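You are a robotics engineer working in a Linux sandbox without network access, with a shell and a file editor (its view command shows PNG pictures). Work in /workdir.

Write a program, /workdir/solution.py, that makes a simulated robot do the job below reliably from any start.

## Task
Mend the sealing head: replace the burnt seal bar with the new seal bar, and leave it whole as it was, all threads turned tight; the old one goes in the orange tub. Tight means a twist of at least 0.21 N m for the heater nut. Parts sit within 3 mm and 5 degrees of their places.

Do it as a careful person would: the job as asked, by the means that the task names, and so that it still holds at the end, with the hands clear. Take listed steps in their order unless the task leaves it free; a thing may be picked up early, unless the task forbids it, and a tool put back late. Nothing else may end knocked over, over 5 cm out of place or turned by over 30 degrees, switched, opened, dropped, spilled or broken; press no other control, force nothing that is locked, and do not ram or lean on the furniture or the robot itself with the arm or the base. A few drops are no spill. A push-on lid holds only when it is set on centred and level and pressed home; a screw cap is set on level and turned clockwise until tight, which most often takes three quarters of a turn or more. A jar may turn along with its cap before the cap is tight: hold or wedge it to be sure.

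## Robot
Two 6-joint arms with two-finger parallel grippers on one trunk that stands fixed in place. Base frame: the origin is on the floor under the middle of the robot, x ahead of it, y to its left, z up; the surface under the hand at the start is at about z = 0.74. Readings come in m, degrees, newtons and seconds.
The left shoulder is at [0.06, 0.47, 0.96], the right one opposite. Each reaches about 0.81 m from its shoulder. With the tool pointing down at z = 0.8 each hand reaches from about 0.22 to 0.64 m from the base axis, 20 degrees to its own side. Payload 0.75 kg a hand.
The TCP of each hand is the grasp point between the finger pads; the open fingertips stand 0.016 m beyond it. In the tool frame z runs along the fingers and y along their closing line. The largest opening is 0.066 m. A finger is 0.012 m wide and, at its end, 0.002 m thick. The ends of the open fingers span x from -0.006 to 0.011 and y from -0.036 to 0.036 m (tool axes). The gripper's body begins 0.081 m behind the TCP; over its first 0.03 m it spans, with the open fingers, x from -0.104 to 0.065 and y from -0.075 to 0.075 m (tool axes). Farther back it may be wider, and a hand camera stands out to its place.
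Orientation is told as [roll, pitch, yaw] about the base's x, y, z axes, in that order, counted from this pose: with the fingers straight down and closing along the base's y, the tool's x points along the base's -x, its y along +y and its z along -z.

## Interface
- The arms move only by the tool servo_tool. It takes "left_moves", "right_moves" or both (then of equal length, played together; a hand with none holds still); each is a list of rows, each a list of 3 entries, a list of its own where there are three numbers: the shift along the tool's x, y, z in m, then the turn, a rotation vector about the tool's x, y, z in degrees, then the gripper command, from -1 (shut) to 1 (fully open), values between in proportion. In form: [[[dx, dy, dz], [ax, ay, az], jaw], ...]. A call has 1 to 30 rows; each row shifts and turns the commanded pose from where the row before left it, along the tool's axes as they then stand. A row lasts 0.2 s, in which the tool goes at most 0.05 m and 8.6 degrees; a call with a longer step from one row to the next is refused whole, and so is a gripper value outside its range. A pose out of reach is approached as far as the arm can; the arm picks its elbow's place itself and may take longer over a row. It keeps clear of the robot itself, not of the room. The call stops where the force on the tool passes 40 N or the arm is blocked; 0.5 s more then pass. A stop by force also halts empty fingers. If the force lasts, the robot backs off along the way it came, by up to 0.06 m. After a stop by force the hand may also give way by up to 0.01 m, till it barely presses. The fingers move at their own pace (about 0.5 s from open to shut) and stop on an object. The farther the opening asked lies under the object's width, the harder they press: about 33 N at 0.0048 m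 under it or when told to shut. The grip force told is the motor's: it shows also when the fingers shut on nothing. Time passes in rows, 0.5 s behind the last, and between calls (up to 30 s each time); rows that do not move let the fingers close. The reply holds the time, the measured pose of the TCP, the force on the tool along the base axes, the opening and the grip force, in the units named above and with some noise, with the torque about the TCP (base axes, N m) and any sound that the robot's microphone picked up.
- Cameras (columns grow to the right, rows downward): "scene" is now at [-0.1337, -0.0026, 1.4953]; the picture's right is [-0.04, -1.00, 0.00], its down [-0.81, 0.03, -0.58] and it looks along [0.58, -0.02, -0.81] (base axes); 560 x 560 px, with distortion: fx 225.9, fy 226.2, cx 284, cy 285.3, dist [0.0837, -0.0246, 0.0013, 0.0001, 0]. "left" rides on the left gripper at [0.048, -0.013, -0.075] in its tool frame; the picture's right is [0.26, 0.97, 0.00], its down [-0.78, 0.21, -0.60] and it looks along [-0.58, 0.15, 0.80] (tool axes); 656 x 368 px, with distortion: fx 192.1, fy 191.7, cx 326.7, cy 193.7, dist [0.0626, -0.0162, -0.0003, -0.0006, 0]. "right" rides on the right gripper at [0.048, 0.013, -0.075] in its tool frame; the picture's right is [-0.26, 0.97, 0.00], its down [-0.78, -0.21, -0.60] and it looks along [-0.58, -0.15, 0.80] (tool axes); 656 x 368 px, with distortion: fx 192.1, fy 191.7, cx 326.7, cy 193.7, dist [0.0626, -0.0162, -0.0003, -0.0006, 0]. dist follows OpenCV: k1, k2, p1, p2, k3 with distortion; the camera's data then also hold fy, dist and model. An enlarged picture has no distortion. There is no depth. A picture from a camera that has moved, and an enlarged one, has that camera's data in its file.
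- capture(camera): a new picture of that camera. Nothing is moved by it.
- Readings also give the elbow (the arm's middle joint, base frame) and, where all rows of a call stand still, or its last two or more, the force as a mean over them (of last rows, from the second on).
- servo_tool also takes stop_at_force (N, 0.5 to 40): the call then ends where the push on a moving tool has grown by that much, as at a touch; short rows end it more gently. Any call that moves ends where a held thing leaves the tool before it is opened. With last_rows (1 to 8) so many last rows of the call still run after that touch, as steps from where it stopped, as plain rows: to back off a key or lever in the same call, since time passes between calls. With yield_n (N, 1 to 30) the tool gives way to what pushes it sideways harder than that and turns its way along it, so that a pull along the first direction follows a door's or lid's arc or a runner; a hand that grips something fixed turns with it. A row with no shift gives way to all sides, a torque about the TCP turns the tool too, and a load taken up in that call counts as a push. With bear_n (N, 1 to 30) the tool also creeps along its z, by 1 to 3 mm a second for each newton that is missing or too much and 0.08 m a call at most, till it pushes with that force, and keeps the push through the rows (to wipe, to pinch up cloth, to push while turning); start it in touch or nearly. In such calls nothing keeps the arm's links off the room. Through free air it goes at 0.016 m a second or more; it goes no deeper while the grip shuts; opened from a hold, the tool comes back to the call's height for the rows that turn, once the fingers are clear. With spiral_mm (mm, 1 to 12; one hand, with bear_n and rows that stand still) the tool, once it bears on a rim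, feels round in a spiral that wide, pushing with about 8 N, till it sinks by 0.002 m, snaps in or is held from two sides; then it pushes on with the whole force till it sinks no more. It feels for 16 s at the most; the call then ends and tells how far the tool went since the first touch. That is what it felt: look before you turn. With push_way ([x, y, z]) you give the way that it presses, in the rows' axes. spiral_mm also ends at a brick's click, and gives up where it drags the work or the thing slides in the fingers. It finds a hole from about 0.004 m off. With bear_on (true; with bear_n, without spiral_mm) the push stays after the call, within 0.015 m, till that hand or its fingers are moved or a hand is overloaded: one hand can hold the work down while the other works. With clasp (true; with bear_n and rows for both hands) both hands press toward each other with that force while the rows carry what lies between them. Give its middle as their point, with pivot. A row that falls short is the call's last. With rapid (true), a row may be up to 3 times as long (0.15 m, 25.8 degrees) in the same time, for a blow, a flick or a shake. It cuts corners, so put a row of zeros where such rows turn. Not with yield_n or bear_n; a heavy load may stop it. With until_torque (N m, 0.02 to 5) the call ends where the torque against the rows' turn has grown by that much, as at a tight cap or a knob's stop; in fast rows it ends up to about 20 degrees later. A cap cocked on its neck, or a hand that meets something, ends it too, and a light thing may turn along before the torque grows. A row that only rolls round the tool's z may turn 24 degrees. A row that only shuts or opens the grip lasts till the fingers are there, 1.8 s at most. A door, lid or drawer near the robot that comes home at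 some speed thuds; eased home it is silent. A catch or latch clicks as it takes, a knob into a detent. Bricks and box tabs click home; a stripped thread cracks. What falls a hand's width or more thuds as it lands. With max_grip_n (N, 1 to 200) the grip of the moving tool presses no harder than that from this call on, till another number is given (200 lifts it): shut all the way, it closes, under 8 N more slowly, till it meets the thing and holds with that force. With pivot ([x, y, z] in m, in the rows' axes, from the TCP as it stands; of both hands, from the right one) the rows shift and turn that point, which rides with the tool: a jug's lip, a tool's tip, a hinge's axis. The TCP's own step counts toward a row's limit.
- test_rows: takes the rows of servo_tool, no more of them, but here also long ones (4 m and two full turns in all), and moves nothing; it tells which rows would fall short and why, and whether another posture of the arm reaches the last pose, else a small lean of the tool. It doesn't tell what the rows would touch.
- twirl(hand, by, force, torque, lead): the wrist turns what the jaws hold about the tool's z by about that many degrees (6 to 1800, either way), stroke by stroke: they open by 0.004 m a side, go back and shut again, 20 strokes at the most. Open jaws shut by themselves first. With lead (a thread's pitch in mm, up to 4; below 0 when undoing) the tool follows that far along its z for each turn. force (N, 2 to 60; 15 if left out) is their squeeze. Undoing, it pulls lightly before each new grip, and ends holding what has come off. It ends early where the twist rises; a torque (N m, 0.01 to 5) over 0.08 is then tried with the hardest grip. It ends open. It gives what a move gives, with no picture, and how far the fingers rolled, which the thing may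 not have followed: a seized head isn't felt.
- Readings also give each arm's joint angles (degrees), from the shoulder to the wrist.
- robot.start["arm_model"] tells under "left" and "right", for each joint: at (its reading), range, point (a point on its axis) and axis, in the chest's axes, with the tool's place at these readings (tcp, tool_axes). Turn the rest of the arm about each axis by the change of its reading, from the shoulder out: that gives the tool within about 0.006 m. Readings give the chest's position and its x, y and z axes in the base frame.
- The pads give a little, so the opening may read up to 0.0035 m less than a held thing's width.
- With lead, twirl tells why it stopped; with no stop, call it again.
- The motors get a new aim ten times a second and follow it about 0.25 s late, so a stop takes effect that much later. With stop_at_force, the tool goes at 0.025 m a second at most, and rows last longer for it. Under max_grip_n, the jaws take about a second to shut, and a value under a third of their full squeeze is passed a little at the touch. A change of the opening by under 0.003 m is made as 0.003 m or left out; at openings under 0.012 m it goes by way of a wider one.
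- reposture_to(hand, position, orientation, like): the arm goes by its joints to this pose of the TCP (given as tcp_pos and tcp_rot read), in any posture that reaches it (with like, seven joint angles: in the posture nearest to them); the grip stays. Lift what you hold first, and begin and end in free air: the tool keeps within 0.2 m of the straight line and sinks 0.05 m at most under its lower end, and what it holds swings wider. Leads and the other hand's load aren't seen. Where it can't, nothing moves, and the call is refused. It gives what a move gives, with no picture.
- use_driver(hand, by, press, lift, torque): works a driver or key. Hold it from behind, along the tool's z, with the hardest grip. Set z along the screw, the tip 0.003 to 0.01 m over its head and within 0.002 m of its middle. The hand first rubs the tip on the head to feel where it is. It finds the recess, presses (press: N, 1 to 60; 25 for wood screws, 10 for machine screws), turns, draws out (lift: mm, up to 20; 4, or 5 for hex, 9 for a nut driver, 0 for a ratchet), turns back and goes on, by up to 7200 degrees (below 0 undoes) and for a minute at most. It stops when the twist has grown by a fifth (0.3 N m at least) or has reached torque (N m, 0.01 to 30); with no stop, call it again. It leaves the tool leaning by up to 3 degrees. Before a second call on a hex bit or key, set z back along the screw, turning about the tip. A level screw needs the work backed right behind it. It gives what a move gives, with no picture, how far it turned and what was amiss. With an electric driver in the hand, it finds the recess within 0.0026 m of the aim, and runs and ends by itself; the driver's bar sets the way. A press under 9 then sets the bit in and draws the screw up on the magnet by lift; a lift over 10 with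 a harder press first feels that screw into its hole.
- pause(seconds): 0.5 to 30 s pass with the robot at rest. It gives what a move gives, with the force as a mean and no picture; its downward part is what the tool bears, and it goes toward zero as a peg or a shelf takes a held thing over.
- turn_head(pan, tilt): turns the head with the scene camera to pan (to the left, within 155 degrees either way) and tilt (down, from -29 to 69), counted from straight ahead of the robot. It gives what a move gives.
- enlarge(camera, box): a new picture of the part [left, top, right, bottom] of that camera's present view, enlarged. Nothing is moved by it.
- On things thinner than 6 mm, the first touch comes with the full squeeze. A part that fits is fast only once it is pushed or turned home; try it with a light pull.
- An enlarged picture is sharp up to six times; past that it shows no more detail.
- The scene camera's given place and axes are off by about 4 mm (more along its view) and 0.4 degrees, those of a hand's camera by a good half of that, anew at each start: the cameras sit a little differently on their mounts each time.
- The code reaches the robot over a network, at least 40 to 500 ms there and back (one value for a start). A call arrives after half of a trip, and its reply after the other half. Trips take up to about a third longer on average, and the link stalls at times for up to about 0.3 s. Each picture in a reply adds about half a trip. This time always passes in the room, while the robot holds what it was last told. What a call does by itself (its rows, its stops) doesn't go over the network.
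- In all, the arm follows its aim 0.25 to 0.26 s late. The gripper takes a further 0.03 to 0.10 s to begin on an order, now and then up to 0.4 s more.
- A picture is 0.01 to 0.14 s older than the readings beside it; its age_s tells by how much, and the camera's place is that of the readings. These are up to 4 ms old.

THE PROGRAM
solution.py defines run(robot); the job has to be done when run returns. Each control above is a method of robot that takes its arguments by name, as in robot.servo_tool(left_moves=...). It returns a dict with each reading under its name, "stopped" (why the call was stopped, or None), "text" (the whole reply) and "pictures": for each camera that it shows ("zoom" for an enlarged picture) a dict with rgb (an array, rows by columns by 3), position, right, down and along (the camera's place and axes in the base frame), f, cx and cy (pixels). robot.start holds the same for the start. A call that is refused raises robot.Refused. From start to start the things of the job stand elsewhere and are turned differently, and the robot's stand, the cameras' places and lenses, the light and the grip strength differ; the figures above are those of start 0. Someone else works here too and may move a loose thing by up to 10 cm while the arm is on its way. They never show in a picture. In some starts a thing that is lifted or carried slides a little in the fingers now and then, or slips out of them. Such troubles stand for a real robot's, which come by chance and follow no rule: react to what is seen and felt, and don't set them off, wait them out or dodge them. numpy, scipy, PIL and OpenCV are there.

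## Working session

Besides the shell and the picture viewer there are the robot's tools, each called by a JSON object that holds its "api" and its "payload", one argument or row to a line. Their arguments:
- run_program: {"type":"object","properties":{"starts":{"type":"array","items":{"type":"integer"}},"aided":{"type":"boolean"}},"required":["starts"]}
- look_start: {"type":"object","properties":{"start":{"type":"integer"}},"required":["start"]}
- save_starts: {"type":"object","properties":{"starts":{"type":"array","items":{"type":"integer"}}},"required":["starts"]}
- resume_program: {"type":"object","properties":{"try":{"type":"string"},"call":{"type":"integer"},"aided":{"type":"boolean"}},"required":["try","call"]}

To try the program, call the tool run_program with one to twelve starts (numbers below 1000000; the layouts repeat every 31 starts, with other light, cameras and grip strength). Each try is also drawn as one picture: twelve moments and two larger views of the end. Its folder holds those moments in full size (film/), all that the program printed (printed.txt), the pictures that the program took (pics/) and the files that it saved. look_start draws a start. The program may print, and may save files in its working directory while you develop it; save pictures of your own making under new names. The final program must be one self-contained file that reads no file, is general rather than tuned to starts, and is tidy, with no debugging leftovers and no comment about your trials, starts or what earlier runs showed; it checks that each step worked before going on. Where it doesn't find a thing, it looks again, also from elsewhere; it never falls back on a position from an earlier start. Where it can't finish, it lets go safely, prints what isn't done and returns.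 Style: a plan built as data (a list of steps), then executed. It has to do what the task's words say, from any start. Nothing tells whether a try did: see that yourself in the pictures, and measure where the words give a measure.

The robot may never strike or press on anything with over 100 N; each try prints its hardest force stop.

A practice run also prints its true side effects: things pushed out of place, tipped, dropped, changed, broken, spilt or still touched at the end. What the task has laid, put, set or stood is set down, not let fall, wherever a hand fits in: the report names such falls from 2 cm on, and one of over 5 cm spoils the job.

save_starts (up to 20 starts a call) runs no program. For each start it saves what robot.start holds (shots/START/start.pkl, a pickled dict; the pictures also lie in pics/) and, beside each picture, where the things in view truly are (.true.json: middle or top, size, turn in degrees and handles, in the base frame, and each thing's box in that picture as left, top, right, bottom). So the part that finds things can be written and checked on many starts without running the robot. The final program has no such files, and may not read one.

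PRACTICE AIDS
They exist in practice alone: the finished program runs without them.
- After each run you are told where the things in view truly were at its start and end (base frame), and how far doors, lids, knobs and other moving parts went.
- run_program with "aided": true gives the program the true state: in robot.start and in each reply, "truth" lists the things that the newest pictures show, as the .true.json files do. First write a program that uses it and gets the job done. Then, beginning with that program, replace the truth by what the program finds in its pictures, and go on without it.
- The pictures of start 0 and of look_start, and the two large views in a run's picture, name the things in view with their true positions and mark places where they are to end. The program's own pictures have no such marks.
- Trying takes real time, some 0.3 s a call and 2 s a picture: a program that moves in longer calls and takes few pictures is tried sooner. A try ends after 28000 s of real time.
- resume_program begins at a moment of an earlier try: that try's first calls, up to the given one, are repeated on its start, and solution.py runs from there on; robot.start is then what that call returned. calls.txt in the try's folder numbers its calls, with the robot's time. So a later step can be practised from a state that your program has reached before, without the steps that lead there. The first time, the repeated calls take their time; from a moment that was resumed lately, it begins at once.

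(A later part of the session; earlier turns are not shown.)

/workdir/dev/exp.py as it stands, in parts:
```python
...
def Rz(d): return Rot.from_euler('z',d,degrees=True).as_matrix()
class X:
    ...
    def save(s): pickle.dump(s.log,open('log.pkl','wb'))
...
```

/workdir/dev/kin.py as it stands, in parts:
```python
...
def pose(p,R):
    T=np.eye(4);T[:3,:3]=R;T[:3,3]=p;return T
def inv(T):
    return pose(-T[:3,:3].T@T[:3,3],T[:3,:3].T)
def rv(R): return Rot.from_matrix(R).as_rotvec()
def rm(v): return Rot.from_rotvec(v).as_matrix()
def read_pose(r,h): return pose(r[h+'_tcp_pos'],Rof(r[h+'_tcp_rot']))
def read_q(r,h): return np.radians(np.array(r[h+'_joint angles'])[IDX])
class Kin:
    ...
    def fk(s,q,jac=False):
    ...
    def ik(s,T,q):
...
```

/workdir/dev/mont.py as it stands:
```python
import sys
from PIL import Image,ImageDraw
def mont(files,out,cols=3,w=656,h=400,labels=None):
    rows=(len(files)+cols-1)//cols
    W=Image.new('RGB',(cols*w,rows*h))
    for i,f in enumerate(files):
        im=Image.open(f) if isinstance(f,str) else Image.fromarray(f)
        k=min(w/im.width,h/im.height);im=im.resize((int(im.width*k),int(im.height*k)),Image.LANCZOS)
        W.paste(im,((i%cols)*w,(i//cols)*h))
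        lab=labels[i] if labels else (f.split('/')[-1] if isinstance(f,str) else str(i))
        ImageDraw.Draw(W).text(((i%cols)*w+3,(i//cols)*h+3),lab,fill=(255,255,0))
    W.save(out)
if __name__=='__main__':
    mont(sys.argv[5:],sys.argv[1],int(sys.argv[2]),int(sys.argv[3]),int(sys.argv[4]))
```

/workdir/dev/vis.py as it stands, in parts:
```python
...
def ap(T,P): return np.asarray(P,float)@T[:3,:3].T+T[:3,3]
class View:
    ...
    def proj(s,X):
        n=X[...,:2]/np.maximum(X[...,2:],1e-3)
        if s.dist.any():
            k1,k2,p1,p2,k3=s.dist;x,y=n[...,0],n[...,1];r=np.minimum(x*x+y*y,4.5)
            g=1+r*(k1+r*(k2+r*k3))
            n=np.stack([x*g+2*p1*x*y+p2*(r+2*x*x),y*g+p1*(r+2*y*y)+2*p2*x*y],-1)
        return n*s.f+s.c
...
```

View /workdir/dev/a.png

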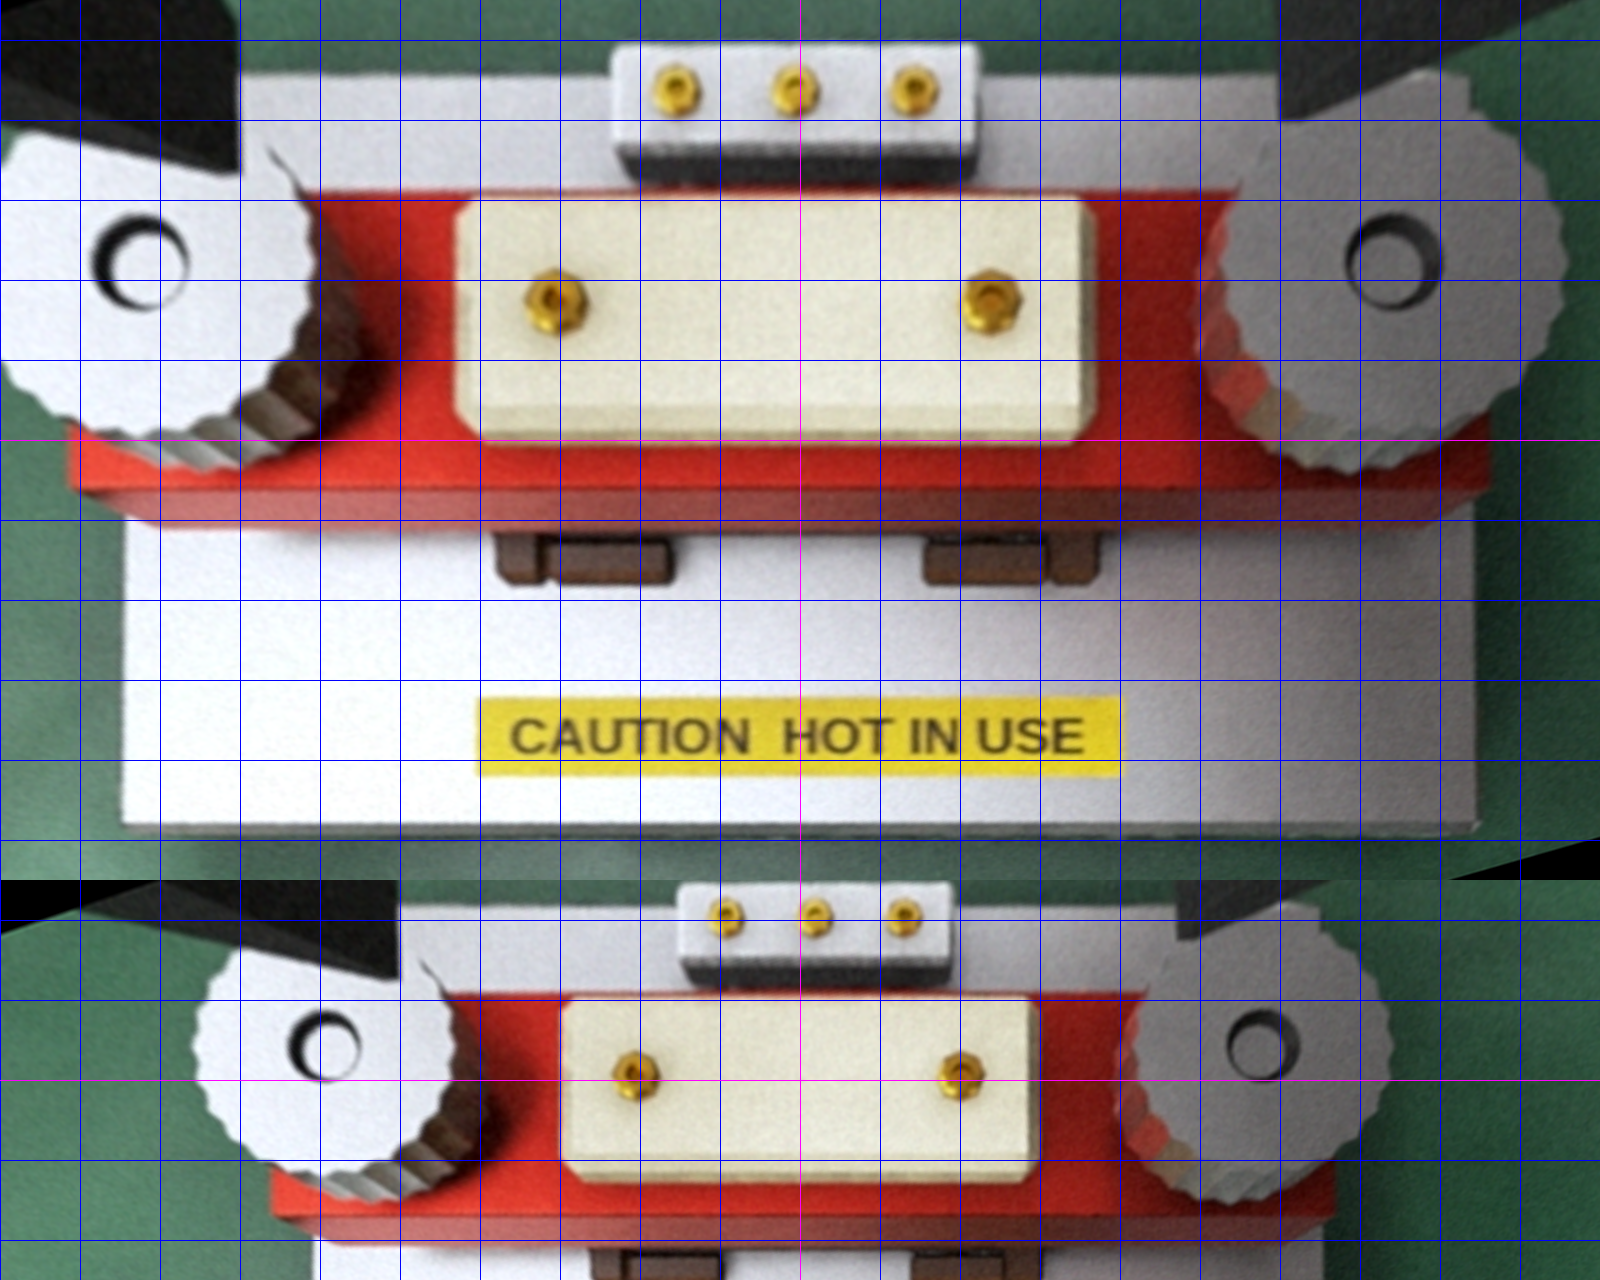

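```bash
cd /workdir; cat >> dev/vis.py <<'E'

def channel(v,name):
    if name not in v.ch:
        im=cv2.GaussianBlur(v.rgb.astype(np.float32)/255,(0,0),0.8);r,g,b=im[...,0],im[...,1],im[...,2];s=r+g+b+0.2
        v.ch[name]={'red':lambda:(r-g)/s*3,'notred':lambda:(g-r)/s*3,'yellow':lambda:(np.minimum(r,g)-b)/s*4,
          'notgreen':lambda:((r+b)/2-g)/s*6,'dark':lambda:-np.log(s)*0.7,'lum':lambda:s/3}[name]()
    return v.ch[name]
def box_pts(lo,hi,c=0.):
    lo,hi=np.array(lo,float),np.array(hi,float);m=(lo+hi)/2;h=(hi-lo)/2
    S=np.array([[a,b,d] for a in(-1,1) for b in(-1,1) for d in(-1,1)])
    if not c: return m+S*h
    return np.vstack([m+S*(h-c*(1-np.eye(3)[k])) for k in range(3)])
def ring(x,y,r,zs,n=24):
    a=np.arange(n)*2*np.pi/n
    return np.vstack([np.c_[x+r*np.cos(a),y+r*np.sin(a),a*0+z] for z in zs])
from scipy.spatial import ConvexHull
class Solid:
    def __init__(s,V,chan=None,w=1.,hide=True,keep=None):
        s.V=np.asarray(V,float);s.chan=chan;s.w=w;s.keep=keep;s.planes=None
        if hide:
            s.planes=np.unique(ConvexHull(s.V).equations.round(7),axis=0)
def hidden(planes,eye,P,grow=0.0007):
    n,d=planes[:,:3],planes[:,3]-grow
    a=n@eye+d;b=(P-eye)@n.T
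    with np.errstate(divide='ignore',invalid='ignore'): t=-a/b
    t0=np.where(b<0,t,-np.inf).max(1);t1=np.where(b>0,t,np.inf).min(1)
    L=np.linalg.norm(P-eye,axis=1)
    return (t0<t1)&(t0<1-0.003/L)&(t1>0)
def outline(v,M,solids,gap=5.,blockers=()):
    eye=inv(M)[:3,3];out=[]
    for k,s in enumerate(solids):
        if s.chan is None: continue
        X=ap(M,s.V)
        if X[:,2].min()<0.005: continue
        n=X[:,:2]/X[:,2:];idx=cv2.convexHull(n.astype(np.float32)*1000,returnPoints=False).ravel()
        i0,i1=idx,np.roll(idx,-1);ln=np.linalg.norm(n[i1]-n[i0],axis=1)*v.f[0]
        cum=np.r_[0,np.cumsum(ln)];m=max(8,min(400,int(cum[-1]/gap)));u=(np.arange(m)+.5)/m*cum[-1]
        e=np.searchsorted(cum,u)-1;t=(u-cum[e])/ln[e];a,b=i0[e],i1[e]
        P=s.V[a]+t[:,None]*(s.V[b]-s.V[a]);Q=P+(s.V[b]-s.V[a])/np.linalg.norm(s.V[b]-s.V[a],axis=1)[:,None]*1e-4
        uv=v.proj(ap(M,P));tn=v.proj(ap(M,Q))-uv;tn/=np.linalg.norm(tn,axis=1)[:,None]+1e-12
        nr=np.c_[tn[:,1],-tn[:,0]]
        ok=(uv[:,0]>4)&(uv[:,0]<v.w-5)&(uv[:,1]>4)&(uv[:,1]<v.h-5)
        if s.keep is not None: ok&=s.keep(P)
        for o in list(solids)+list(blockers):
            if o is not s and o.planes is not None and ok.any(): ok[ok]=~hidden(o.planes,eye,P[ok])
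        if ok.any(): out.append(dict(k=k,a=a[ok],b=b[ok],t=t[ok],P=P[ok],uv=uv[ok],n=nr[ok]))
    return out
def search(v,chan,uv,n,R):
    st=0.5 if R<8 else 1.;s=np.arange(-R-2,R+2.01,st);t=np.c_[-n[:,1],n[:,0]];C=channel(v,chan);pr=0
    for o in(-1.5,0,1.5):
        G=(uv[:,None]+o*t[:,None]+s[None,:,None]*n[:,None]).astype(np.float32)
        pr=pr+cv2.remap(C,G[...,0],G[...,1],cv2.INTER_LINEAR,borderMode=cv2.BORDER_REPLICATE)/3
    k=int(1/st)*2 if R>=8 else 3
    g=pr[:,:-2*k]-pr[:,2*k:];s=s[k:-k]
    sc=g*np.exp(-0.5*(s/(R*1.0))**2);i=np.clip(sc.argmax(1),1,len(s)-2);r=np.arange(len(g))
    a,b,c=g[r,i-1],g[r,i],g[r,i+1];den=a-2*b+c
    off=np.where(den<-1e-6,0.5*(a-c)/np.minimum(den,-1e-6),0)
    return s[i]+np.clip(off,-1,1)*st,np.where((b>=a)&(b>=c),b,0)
def measure(v,M,solids,R,gap=5.,blockers=()):
    ms=outline(v,M,solids,gap,blockers)
    for m in ms:
        s=solids[m['k']];d,g=search(v,s.chan,m['uv'],m['n'],R)
        m['x']=m['uv']+d[:,None]*m['n'];m['w']=np.clip((g-0.06)/0.12,0,1)*s.w;m['d']=d
    return ms
def nudge(M,x,c):
    R=rm(x[3:]);return M@pose(x[:3]+c-R@c,R)
def fit(v,M,solids,Rs=(20,12,6,3,3),sig=(.02,.02,.02,.1,.1,.1),blockers=(),c=np.array([0,0,.04])):
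    x=np.zeros(6);W0=np.diag(1/np.array(sig)**2)
    for R in Rs:
        ms=measure(v,nudge(M,x,c),solids,R,blockers=blockers)
        if not ms: return M,0,[]
        P,n,y,w=[np.concatenate([m[k] for m in ms]) for k in('P','n','x','w')]
        res=lambda x:((v.proj(ap(nudge(M,x,c),P))-y)*n).sum(1)
        for it in range(4):
            r=res(x);J=np.array([(res(x+1e-6*e)-r)/1e-6 for e in np.eye(6)]).T
            sc=max(0.7,R/(2+1.5*it));ww=w/(1+(r/sc)**2)**2/(sc*3)**2
            x=x-np.linalg.solve(J.T@(J*ww[:,None])+W0,J.T@(ww*r)+W0@x)
    r=res(x);wt=np.concatenate([m['w']*0+solids[m['k']].w for m in ms])
    return nudge(M,x,c),float((w*(abs(r)<1.5)).sum()/wt.sum()),ms
def draw(v,ms,k=2):
    im=cv2.resize(v.rgb,None,fx=k,fy=k,interpolation=cv2.INTER_CUBIC)
    for m in ms:
        for u,w,d in zip(m['uv'],m['w'],m['d']):
            cv2.circle(im,(int((u[0]+.5)*k*16-8),int((u[1]+.5)*k*16-8)),20,(0,0,255) if w>0.1 and abs(d)<1.5 else (255,0,255),-1,cv2.LINE_AA,4)
    return im
E
cat > dev/t6.py <<'E'
import sys;sys.path.insert(0,'/workdir/dev')
from exp import *
from vis import *
from mont import mont
G=dict(cx=.0835,cy=.0465,lx=.04,ly0=-.042,ly1=-.032,bx=.07,by=.015,bz0=.042,bz1=.06,px=.03,py=.011,pz=.066,pc=.0015,sx=.02,sz=.067,sr=.0027,nx=.054,nz=.078,hr=.004,tx=.013,ty=.036,tz=.034,tr=.0025)
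def model(g):
    g=type('g',(),g);S=[]
    S.append(Solid(box_pts([-g.cx,-g.cy,.0219],[g.cx,g.cy,.022]),'notgreen',.3,False))
    S.append(Solid(box_pts([-g.lx,g.ly0,.0221],[g.lx,g.ly1,.0222]),'yellow',1,False))
    S.append(Solid(box_pts([-g.bx,-g.by,g.bz0],[g.bx,g.by,g.bz1]),'red'))
    S.append(Solid(box_pts([-g.px,-g.py,.06],[g.px,g.py,g.pz],g.pc),'notred',.5))
    for s in(-1,1):
        S.append(Solid(ring(s*g.sx,0,g.sr,[g.sz],12),'yellow',1,False))
        S.append(Solid(ring(s*g.nx,0,g.hr,[g.nz],16),'dark',1,False))
        S.append(Solid(ring(s*g.nx,0,.0145,[.06,.0775],16)))
    for s in(-1,0,1): S.append(Solid(ring(s*g.tx,g.ty,g.tr,[g.tz],12),'yellow',1,False))
    return S
if __name__=='__main__':
    L=pickle.load(open('runs/005_start0/log.pkl','rb'))
    Z=[View(r['pictures']['zoom']) for n,kw,r,C,_ in L if n=='enlarge']
    H=pose([0.4437,0.085,0.74],Rz(-135));S=model(G);ims=[];Ms=[]
    for v in Z:
        M0=inv(v.T)@H;t=time.time()
        M,q,ms=fit(v,M0,S[:3],(50,35,25,15));M,q,ms=fit(v,M,S,(10,6,3,3));Ms.append(M)
        Tt=H@inv(M)
        print(round(q,2),(Tt[:3,3]-v.T[:3,3])*1000,np.degrees(rv(Tt[:3,:3]@v.T[:3,:3].T)),round(time.time()-t,2))
        ims.append(draw(v,ms))
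    pickle.dump(Ms,open('dev/Ms.pkl','wb'))
    mont([ims[i] for i in(0,3,8,12,14,15,19,20,24)],'dev/a.png',3,656,373)
E
python3 dev/t6.py
```

```text
0.47 [-0.52  3.02  4.14] [-2.12  2.18  1.6 ] 0.05
0.27 [7.16 5.28 7.95] [-1.78  2.89  1.61] 0.04
0.33 [6.   4.96 5.51] [-2.03  2.01  1.45] 0.04
0.47 [ 1.42 -2.46  2.23] [-1.61  1.85  1.33] 0.04
0.33 [5.58 4.37 5.21] [-1.88  1.9   1.49] 0.04
0.28 [7.73 5.74 8.26] [-1.9   3.    1.63] 0.04
0.48 [-0.69  3.04  4.45] [-2.12  2.22  1.63] 0.04
0.46 [2.41 5.42 2.68] [-2.22  2.5   1.53] 0.04
0.53 [4.33 3.68 1.43] [-1.77  2.21  1.54] 0.04
0.38 [ 0.56 -1.47  9.49] [-1.05  0.    0.95] 0.04
0.51 [4.06 3.15 1.68] [-1.56  2.16  1.68] 0.04
0.48 [2.38 5.49 2.37] [-2.17  2.45  1.54] 0.04
0.4 [-0.87  3.02  3.86] [-1.88  2.18  1.94] 0.04
0.38 [-1.25 -0.33  7.5 ] [-0.61  2.41  2.78] 0.04
0.44 [-0.09  6.55  2.85] [-2.7   2.19  1.02] 0.05
0.36 [ 0.82  3.49 10.12] [-1.65  3.69  2.53] 0.04
0.4 [-6.97  7.89 -1.05] [-3.49 -0.39  3.4 ] 0.04
0.41 [-3.18  3.73 10.25] [0.27 2.38 4.45] 0.04
0.42 [ 1.36 -0.02  7.58] [-1.4   3.    2.32] 0.04
0.27 [  3.97   9.6  -28.75] [-4.69  2.2   1.12] 0.04
0.49 [4.15 7.3  1.47] [-2.82  1.2   1.9 ] 0.04
0.36 [-18.64  22.55  -7.8 ] [-6.49 -2.33  0.9 ] 0.04
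0.35 [-2.38 -5.95  2.79] [-1.08  1.9   2.32] 0.04
0.27 [-10.02  -7.55   1.53] [-1.47  0.32  3.79] 0.04
0.47 [ 7.59  2.2  20.77] [-1.03  4.26  1.82] 0.04
0.21 [-4.32  3.17  7.33] [-1.72 -0.23  2.23] 0.04
0.32 [-2.26 -6.96  0.72] [0.27 0.2  1.92] 0.04
```

View /workdir/dev/a.png

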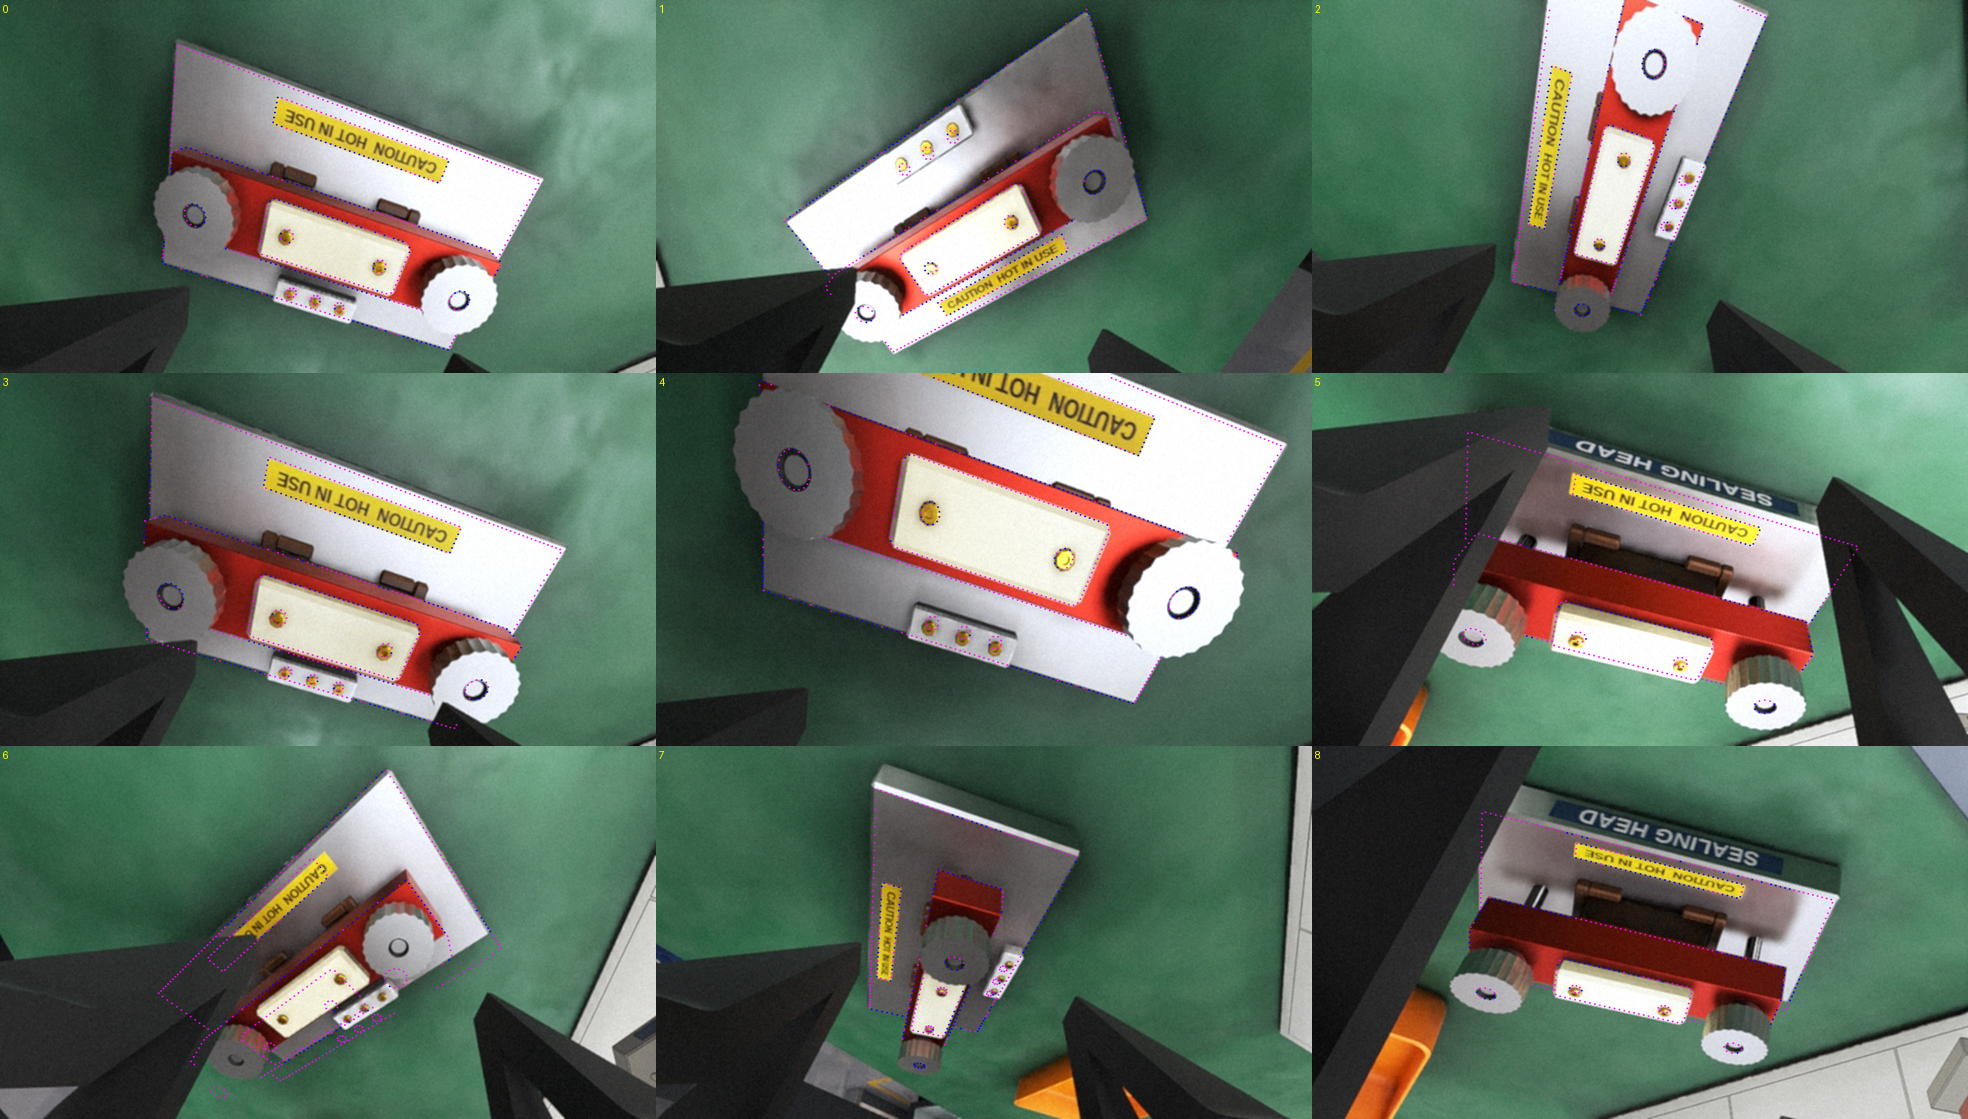

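```bash
cd /workdir; cat > dev/ba.py <<'E'
import sys;sys.path.insert(0,'/workdir/dev')
from exp import *
from vis import *
def ba(Z,Ms,model,G,free,Rs=(6,5,4,3,3,2.5),blockers=None,skip=()):
    G=dict(G);Ms=list(Ms);c=np.array([0,0,.04])
    for R in Rs:
        S=model(G);dV=[]
        for k in free:
            g=dict(G);g[k]+=1e-6;dV.append([(b.V-a.V)/1e-6 for a,b in zip(S,model(g))])
        n=len(free);N=n+6*len(Z);A=np.zeros((N,N));b=np.zeros(N);tot=[]
        for i,v in enumerate(Z):
            if i in skip: continue
            ms=measure(v,Ms[i],S,R,3.,blockers[i] if blockers else ())
            if not ms: continue
            P,nn,y,w=[np.concatenate([m[k] for m in ms]) for k in('P','n','x','w')]
            res=lambda M,P:((v.proj(ap(M,P))-y)*nn).sum(1);r=res(Ms[i],P)
            J=[(res(Ms[i],P+1e-6*np.concatenate([d[m['k']][m['a']]*(1-m['t'][:,None])+d[m['k']][m['b']]*m['t'][:,None] for m in ms]))-r)/1e-6 for d in dV]
            J+=[(res(nudge(Ms[i],1e-6*e,c),P)-r)/1e-6 for e in np.eye(6)]
            J=np.array(J).T;ww=w/(1+(r/(R/2))**2)**2;ix=np.r_[np.arange(n),n+6*i+np.arange(6)]
            A[np.ix_(ix,ix)]+=J.T@(J*ww[:,None]);b[ix]+=J.T@(ww*r);tot.append(r[w>.2])
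        x=-np.linalg.solve(A+np.eye(N)*np.r_[np.ones(n)*1e4,np.tile([1e4]*3+[100]*3,len(Z))],b)
        for j,k in enumerate(free): G[k]+=x[j]
        for i in range(len(Z)): Ms[i]=nudge(Ms[i],x[n+6*i:n+6*i+6],c)
        print(R,'median px',round(np.median(abs(np.concatenate(tot))),3))
    print({k:round(float(G[k])*1000,2) for k in G})
    return G,Ms
E
cat > dev/t7.py <<'E'
from ba import *
from t6 import model,G
from mont import mont
L=pickle.load(open('runs/005_start0/log.pkl','rb'))
Z=[View(r['pictures']['zoom']) for n,kw,r,C,_ in L if n=='enlarge']
Ms=pickle.load(open('dev/Ms.pkl','rb'))
H=pose([0.4437,0.085,0.74],Rz(-135))
skip=(19,21,23,25,9)
for it in range(3):
    G,Ms=ba(Z,Ms,model,G,[k for k in G if k not in('bx',)],skip=skip,Rs=(8,8,6,6,5,4,3,3))
    S=model(G);ims=[]
    for i,v in enumerate(Z):
        M,q,ms=fit(v,inv(v.T)@H,S[:3],(50,35,25,15));M,q,ms=fit(v,M,S,(10,6,3,3))
        M2,q2,ms2=fit(v,Ms[i],S,(10,6,3,3))
        if q2>q: M,q,ms=M2,q2,ms2
        Ms[i]=M;Tt=H@inv(M)
        if it==2: print(i,round(q,2),(Tt[:3,3]-v.T[:3,3])*1000,np.degrees(rv(Tt[:3,:3]@v.T[:3,:3].T)));ims.append(draw(v,ms))
    skip=(19,)
pickle.dump(Ms,open('dev/Ms2.pkl','wb'))
mont([ims[i] for i in(3,8,12,14,15,20)],'dev/a.png',2,900,512)
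E
python3 dev/t7.py | grep -v median
```

```text
{'cx': 84.92, 'cy': 48.16, 'lx': 40.04, 'ly0': -40.8, 'ly1': -31.27, 'bx': 70.0, 'by': 14.72, 'bz0': 42.31, 'bz1': 60.68, 'px': 30.5, 'py': 11.35, 'pz': 69.05, 'pc': 2.26, 'sx': 20.06, 'sz': 69.28, 'sr': 2.63, 'nx': 54.23, 'nz': 78.29, 'hr': 4.28, 'tx': 14.09, 'ty': 39.78, 'tz': 32.28, 'tr': 2.33}
{'cx': 85.02, 'cy': 48.22, 'lx': 40.07, 'ly0': -40.82, 'ly1': -31.27, 'bx': 70.0, 'by': 14.72, 'bz0': 42.4, 'bz1': 60.74, 'px': 30.53, 'py': 11.36, 'pz': 69.17, 'pc': 2.3, 'sx': 20.07, 'sz': 69.27, 'sr': 2.6, 'nx': 54.26, 'nz': 78.36, 'hr': 4.27, 'tx': 14.08, 'ty': 39.8, 'tz': 32.11, 'tr': 2.28}
{'cx': 85.02, 'cy': 48.23, 'lx': 40.07, 'ly0': -40.81, 'ly1': -31.27, 'bx': 70.0, 'by': 14.72, 'bz0': 42.45, 'bz1': 60.78, 'px': 30.53, 'py': 11.37, 'pz': 69.19, 'pc': 2.31, 'sx': 20.07, 'sz': 69.32, 'sr': 2.6, 'nx': 54.25, 'nz': 78.34, 'hr': 4.27, 'tx': 14.08, 'ty': 39.78, 'tz': 32.23, 'tr': 2.29}
0 0.81 [-2.27  6.99  4.32] [-3.27  1.63  1.49]
1 0.42 [ 2.28 10.5   7.09] [-3.39  1.49  1.5 ]
2 0.47 [2.88 7.46 7.27] [-2.92  0.9   1.42]
3 0.61 [0.89 2.2  7.34] [-3.3   1.35  1.56]
4 0.46 [2.43 6.51 7.15] [-2.64  0.78  1.4 ]
5 0.41 [ 2.4  10.24  7.2 ] [-3.37  1.43  1.58]
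6 0.8 [-2.43  7.13  4.58] [-3.34  1.66  1.53]
7 0.76 [0.07 8.71 2.18] [-3.29  1.74  1.49]
8 0.71 [2.65 7.84 1.34] [-3.14  1.62  1.42]
9 0.64 [3.99 6.36 1.75] [-3.28  1.51  1.27]
10 0.78 [2.3  7.7  1.55] [-3.04  1.51  1.45]
11 0.76 [0.06 8.73 2.06] [-3.23  1.71  1.51]
12 0.71 [-2.46  6.86  4.18] [-3.24  1.57  1.81]
13 0.48 [-2.72  5.14  4.95] [-2.85  1.78  2.49]
14 0.79 [-1.51  8.3   4.26] [-3.45  1.6   1.  ]
15 0.47 [-3.04  4.48  5.59] [-2.63  1.91  2.85]
16 0.46 [-2.03  4.98  5.02] [-2.07  1.72  3.1 ]
17 0.36 [-0.24  4.45 20.13] [2.02 4.62 3.71]
18 0.54 [-1.83  4.38  5.81] [-2.66  2.14  2.17]
19 0.32 [ -6.14  22.43 -24.77] [-8.54 -1.37  0.99]
20 0.67 [3.87 8.69 2.2 ] [-3.46  0.75  1.72]
21 0.44 [-19.89  29.72 -12.76] [-8.47 -2.85  0.59]
22 0.61 [-4.17  1.71  7.83] [-2.91  2.01  1.92]
23 0.32 [-2.17 -4.77 13.97] [-1.62  2.99  3.35]
24 0.55 [ 3.8  -8.89 29.19] [0.82 4.47 3.12]
25 0.3 [-9.61  7.4   0.94] [-3.36 -0.19  3.37]
26 0.44 [29.27 40.23 12.38] [-6.58  5.45 -0.54]
```

View /workdir/dev/a.png

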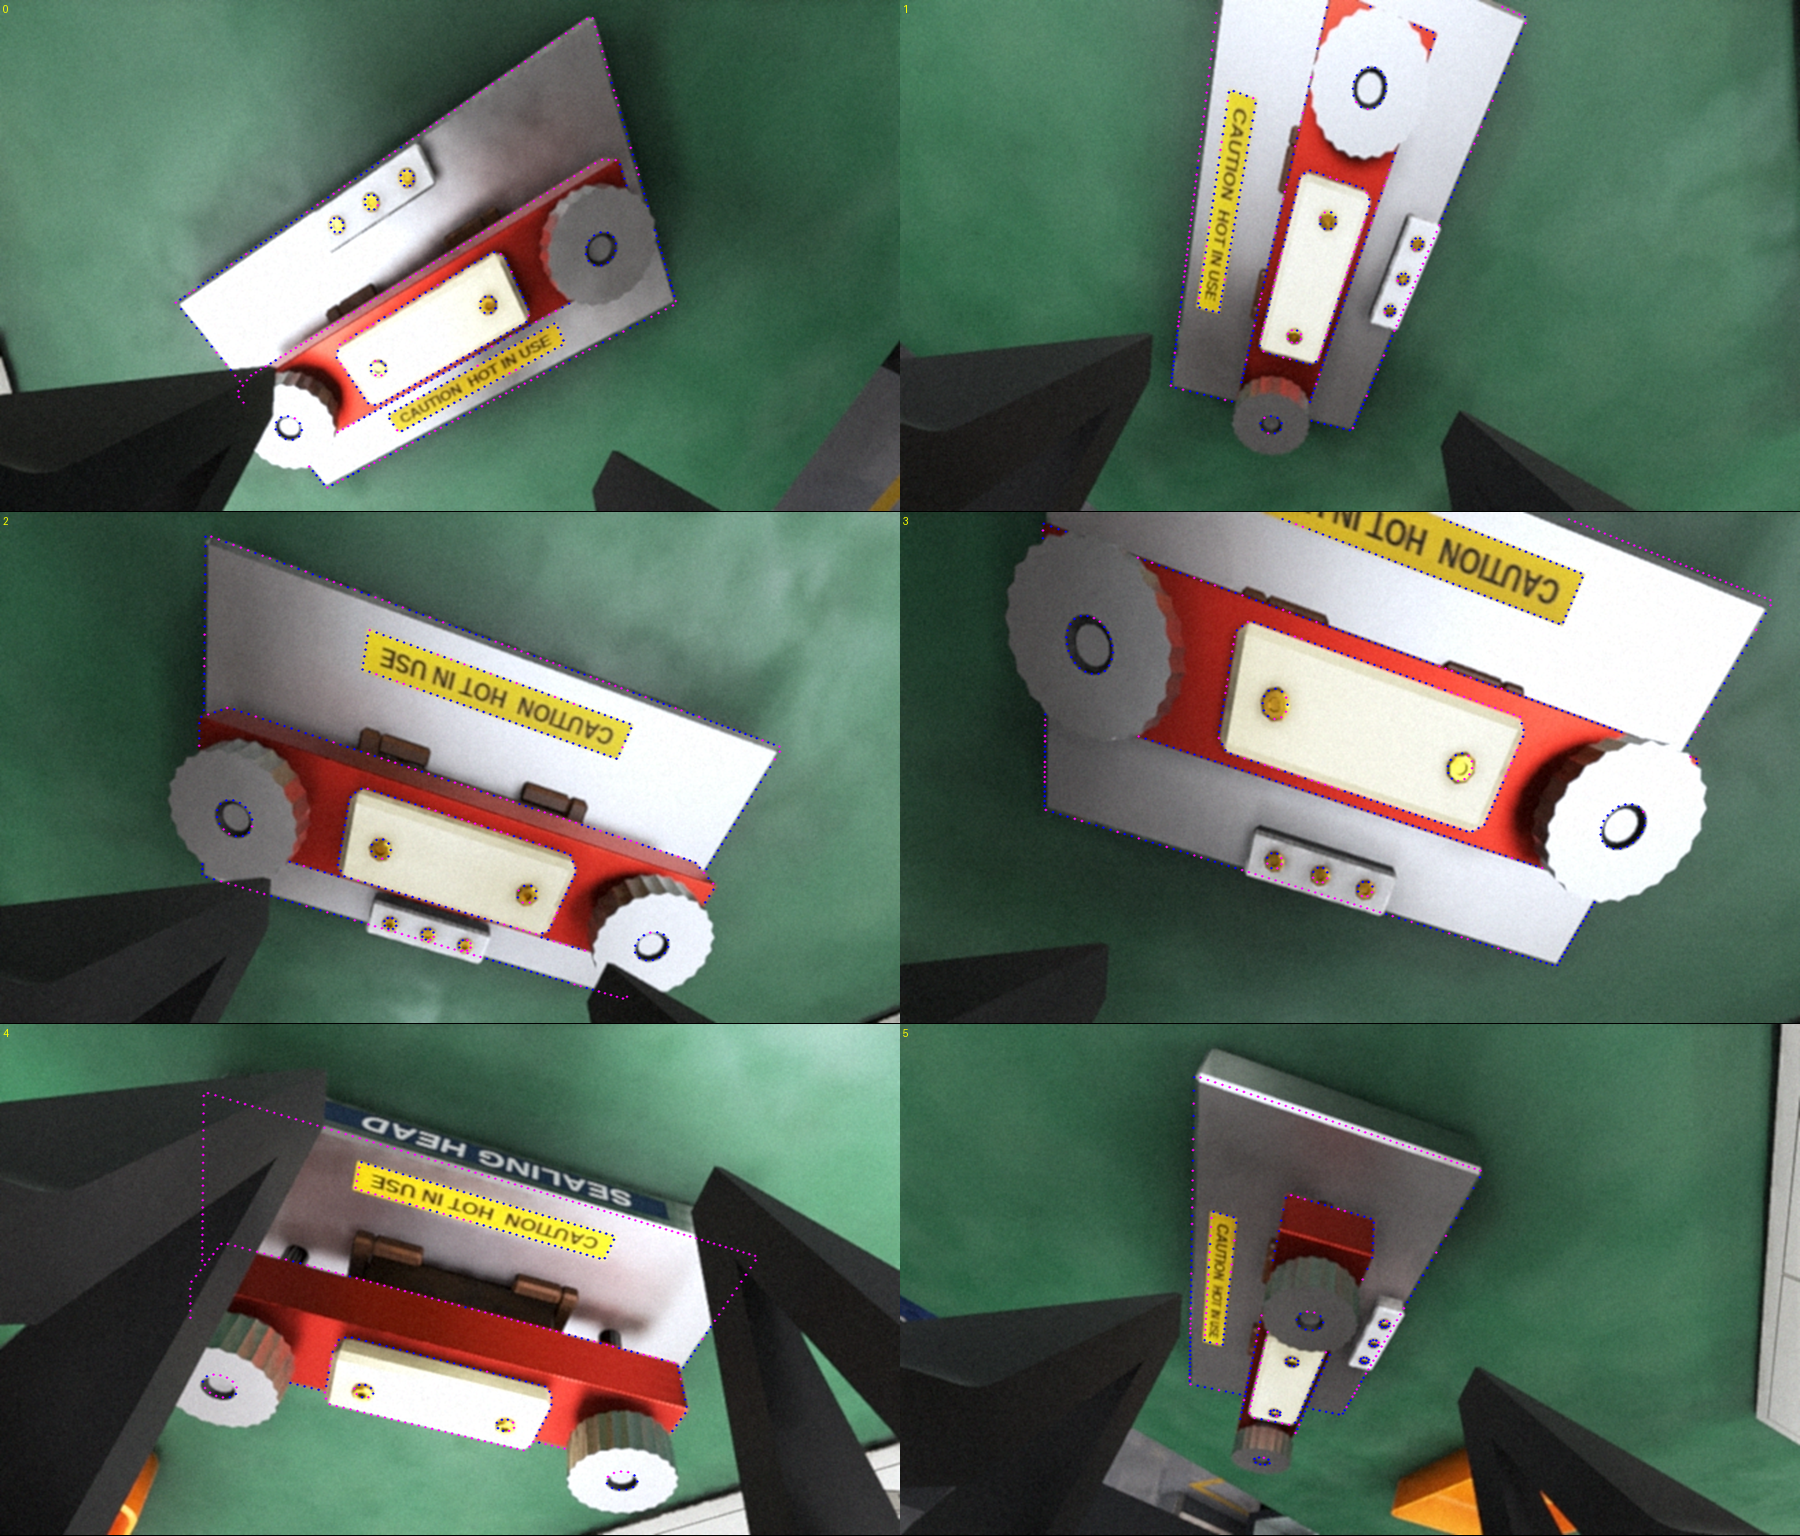

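```bash
cd /workdir; cat > dev/model.py <<'E'
from vis import *
G=dict(cx=.085,cy=.048,cc=.0015,lx=.04,ly0=-.041,ly1=-.031,bx=.07,by=.0148,bz0=.042,bz1=.06,px=.0303,py=.0113,pz=.0682,pc=.002,sx=.02,sz=.069,sr=.0026,nx=.054,nz=.078,hr=.0042,tx=.014,ty=.04,tz=.032,tr=.0023)
def model(g):
    g=type('g',(),g);S=[]
    S.append(Solid(box_pts([-g.cx,-g.cy,.0203],[g.cx,g.cy,.0205]),'notgreen',.15,False))
    S.append(Solid(box_pts([-g.lx,g.ly0,.0221],[g.lx,g.ly1,.0222]),'yellow',1,False))
    S.append(Solid(box_pts([-g.bx,-g.by,g.bz0],[g.bx,g.by,g.bz1]),'red'))
    S.append(Solid(box_pts([-g.px,-g.py,.06],[g.px,g.py,g.pz],g.pc),'notred',.5))
    for s in(-1,1):
        S.append(Solid(ring(s*g.sx,0,g.sr,[g.sz],12),'yellow',1,False))
        S.append(Solid(ring(s*g.nx,0,g.hr,[g.nz],16),'dark',1,False))
        S.append(Solid(ring(s*g.nx,0,.0145,[.06,.0775],16)))
    for s in(-1,0,1): S.append(Solid(ring(s*g.tx,g.ty,g.tr,[g.tz],12),'yellow',1,False))
    S.append(Solid(box_pts([-.021,.034,.022],[.021,.046,.031])))
    return S
E
cat > dev/t8.py <<'E'
from ba import *
from model import model,G
from mont import mont
from scipy.optimize import least_squares
s=pickle.load(open('shots/0/start.pkl','rb'));K=Kin(s,'left')
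L=pickle.load(open('runs/005_start0/log.pkl','rb'))
Z=[View(r['pictures']['zoom']) for n,kw,r,C,_ in L if n=='enlarge']
RR=[rr for n,kw,r,C,rr in L if n=='enlarge']
Ms=pickle.load(open('dev/Ms2.pkl','rb'))
H=pose([0.4437,0.085,0.74],Rz(-135));S=model(G)
Xs=[inv(read_pose(r,'left'))@v.T for r,v in zip(RR,Z)]
Xc=pose(np.median([x[:3,3] for x in Xs],0),Rot.from_matrix([x[:3,:3] for x in Xs]).mean().as_matrix());print(Xc.round(4).tolist())
Q=[K.ik(v.T@inv(Xc),read_q(r,'left')) for r,v in zip(RR,Z)]
def lev(q):
    T,J=K.fk(q,True);return J[2]
def pred(x,q): 
    return K.fk(q+x[:6]+x[12:18]*lev(q))@Xc@pose(x[6:9],rm(x[9:12]))
def err(x,i):
    E=inv(Ms[i])@inv(pred(x,Q[i]))@H
    return np.r_[(ap(E,[0,0,.05])-[0,0,.05])*1000,np.degrees(rv(E[:3,:3]))]
good=[0,3,6,7,8,9,10,11,12,13,14,15,16,18,20,22]
for comp in(1e-5,1e-5,.1,.1):
    f=lambda x:np.r_[np.concatenate([err(x,i)/[.3,.3,.5,.2,.2,.15] for i in good]),x[:6]/.1,x[6:9]/.003,x[9:12]/.004,x[12:]/comp]
    x=least_squares(f,np.zeros(18),loss='soft_l1').x
    print(np.degrees(x[:6]),x[6:9]*1000,np.degrees(x[9:12]),np.degrees(x[12:]));good=[]
    for i,v in enumerate(Z):
        M,q,ms=fit(v,inv(pred(x,Q[i]))@H,S,(10,6,3,3));Ms[i]=M
        if q>.35: good.append(i)
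        print(i,round(q,2),err(x,i),np.degrees(Q[i]).round()) if comp>.01 else None
pickle.dump(Ms,open('dev/Ms3.pkl','wb'))
E
python3 dev/t8.py | awk 'NR<5 || NR>31'
```

```text
[[0.2554, -0.7757, -0.5771, 0.0473], [0.9668, 0.2049, 0.1526, -0.0131], [-0.0001, -0.5969, 0.8023, -0.0751], [0.0, 0.0, 0.0, 1.0]]
[-1.22 -1.03  1.11  3.43 -0.84 -0.26] [ 1.28 -3.07 -2.88] [-0.09 -0.07 -0.06] [ 0. -0. -0. -0.  0.  0.]
[-1.15 -0.87  1.05  3.31 -0.85 -0.14] [ 1.54 -1.8  -2.97] [ 0.15 -0.11 -0.09] [ 0. -0. -0. -0. -0.  0.]
[-1.17 -3.11  2.42  3.32 -0.73 -0.16] [ 1.43 -3.78  0.46] [ 0.26 -0.06 -0.05] [-0.   -3.21  4.04 -9.44 -6.62  0.01]
[-1.17 -3.01  2.55  3.34 -0.91 -0.17] [ 1.37 -2.82 -0.7 ] [ 0.28 -0.05 -0.05] [ 0.   -3.2   4.14 -7.72 -6.07  0.  ]
0 0.72 [-0.14  0.05 -0.63 -0.   -0.02  0.06] [45. 42. 55.  0. 82.  0.]
1 0.57 [-0.07 -0.53  0.62  0.19 -0.1   0.01] [45. 43. 55.  0. 82. 45.]
2 0.73 [-0.09 -0.37  0.34  0.14 -0.07  0.05] [45. 43. 56. -0. 82. 90.]
3 0.54 [ 0.04 -0.51 -0.05  0.02 -0.    0.05] [ 45.  43.  55.  -0.  82. 135.]
4 0.72 [ 0.04 -0.34  0.87  0.2  -0.14  0.04] [45. 43. 56. -0. 82. 90.]
5 0.59 [-0.17 -0.29  0.73  0.19 -0.09 -0.03] [45. 43. 56. -0. 82. 45.]
6 0.69 [ 0.08 -0.16 -0.24  0.04 -0.04  0.07] [45. 43. 55. -0. 82.  0.]
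7 0.68 [ 0.06 -0.05 -0.29  0.12  0.25  0.18] [ 45.  43.  55.  -0.  82. -45.]
8 0.73 [0.09 0.15 0.21 0.16 0.04 0.07] [ 45.  43.  55.  -0.  82. -90.]
9 0.67 [-0.05  0.05  0.08  0.27  0.01 -0.18] [  45.   43.   55.   -0.   82. -135.]
10 0.75 [0.02 0.03 0.07 0.12 0.08 0.07] [ 45.  43.  55.  -0.  82. -90.]
11 0.68 [-0.09 -0.17 -0.37  0.12  0.21  0.19] [ 45.  43.  55.  -0.  82. -45.]
12 0.68 [-0.04 -0.18 -0.38  0.83 -0.12 -0.05] [45. 44. 59. -0. 76. -0.]
13 0.53 [ 0.1   0.32 -0.41 -0.35 -0.01  0.17] [45. 36. 76. -0. 70. -0.]
14 0.77 [-0.07 -1.37 -0.31  0.99  0.05  0.05] [45. 58. 31. -0. 91. -0.]
15 0.46 [ 0.26  0.9  -0.39 -0.47 -0.2  -0.04] [45. 30. 90. -0. 61. -0.]
16 0.49 [ 0.21  0.49  0.55 -0.12 -0.14 -0.02] [ 45.  25. 102.   0.  35.  -0.]
17 0.49 [ 0.82  0.86 -0.32 -1.73  0.93  1.44] [ 45.  22. 121.  -0.   8.  -0.]
18 0.56 [-0.04  1.07 -0.71 -0.66  0.11  0.3 ] [45. 24. 87. -0. 68. -0.]
19 0.5 [-0.07  0.13 -0.34  0.21 -0.67  0.15] [ 39.  40.  63.   0.  77. -61.]
20 0.66 [-0.26 -0.65  1.31  0.91 -0.6  -0.14] [  29.   51.   50.   19.   85. -108.]
21 0.65 [-0.82 -0.51 -0.35  0.48  0.26  0.17] [36. 44. 44.  0. 93. -9.]
22 0.59 [1.09 1.09 0.27 0.56 0.05 0.04] [54. 28. 75. -0. 80. 53.]
23 0.29 [ 2.27  0.15  1.48  0.28 -0.17  0.24] [ 51.  10. 110.  -0.  61.  51.]
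24 0.56 [ 0.51  0.01 -0.09 -2.5  -0.13 -0.08] [ 39.  -2. 125.   0.  57.  -6.]
25 0.35 [-2.65  0.28  0.46  0.1   0.04  1.03] [ 19.  15. 102.   0.  63. -51.]
26 0.63 [ 0.05  1.8  -0.3   0.85  0.09  0.18] [54. 24. 57. -0. 98. 54.]
```

```bash
cd /workdir; cat > dev/t9.py <<'E'
from ba import *
from model import model,G
from mont import mont
L=pickle.load(open('runs/005_start0/log.pkl','rb'))
Z=[View(r['pictures']['zoom']) for n,kw,r,C,_ in L if n=='enlarge']
Ms=pickle.load(open('dev/Ms3.pkl','rb'));S=model(G)
def draw2(v,ms,k=3):
    im=cv2.resize(v.rgb,None,fx=k,fy=k,interpolation=cv2.INTER_CUBIC)
    P=lambda u:(int((u[0]+.5)*k*16-8),int((u[1]+.5)*k*16-8))
    for m in ms:
        for u,y,w in zip(m['uv'],m['x'],m['w']):
            cv2.circle(im,P(u),16,(0,0,255),-1,cv2.LINE_AA,4)
            if w>0: cv2.circle(im,P(y),16,(0,255,0),-1,cv2.LINE_AA,4)
    return im
from PIL import Image
ims=[]
for i in(12,1):
    v=Z[i];ms=measure(v,Ms[i],S,3)
    for m in ms: print(i,m['k'],len(m['d']),(m['w']>0).mean().round(2),np.percentile(m['d'][m['w']>0],[10,50,90]) if (m['w']>0).any() else '')
    ims.append(draw2(v,ms))
Image.fromarray(np.hstack([ims[0][:,330:1730],ims[1][:,550:1350]])).save('dev/a.png')
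E
python3 dev/t9.py
```

```text
12 0 178 0.54 [-0.5   0.17  1.16]
12 1 92 0.61 [-1.69 -0.09  0.09]
12 2 103 0.78 [-0.68 -0.21  0.33]
12 3 89 0.85 [-0.61  0.03  0.56]
12 4 8 0.88 [-0.01  0.58  0.68]
12 5 14 0.93 [-0.12  0.09  0.91]
12 7 9 0.78 [-0.2   0.01  0.52]
12 8 16 0.75 [0.09 0.55 0.83]
12 10 8 0.88 [-0.02  0.04  0.44]
12 11 8 0.75 [0.08 0.27 0.48]
12 12 8 0.75 [-0.11  0.29  0.45]
1 0 156 0.56 [-0.08  0.39  0.96]
1 1 70 0.56 [-0.25 -0.11  0.01]
1 2 110 0.46 [-0.62 -0.1   0.09]
1 3 70 0.76 [-0.14  0.23  0.6 ]
1 4 8 1.0 [-0.71 -0.45  0.53]
1 5 9 0.78 [-0.05  0.43  1.12]
1 7 8 0.62 [-0.49 -0.13  0.35]
1 8 15 0.93 [-0.1   0.14  0.64]
1 10 8 0.75 [-0.55 -0.06  0.46]
1 11 8 0.62 [-0.59  0.23  0.55]
1 12 8 0.88 [-0.61  0.12  0.5 ]
```

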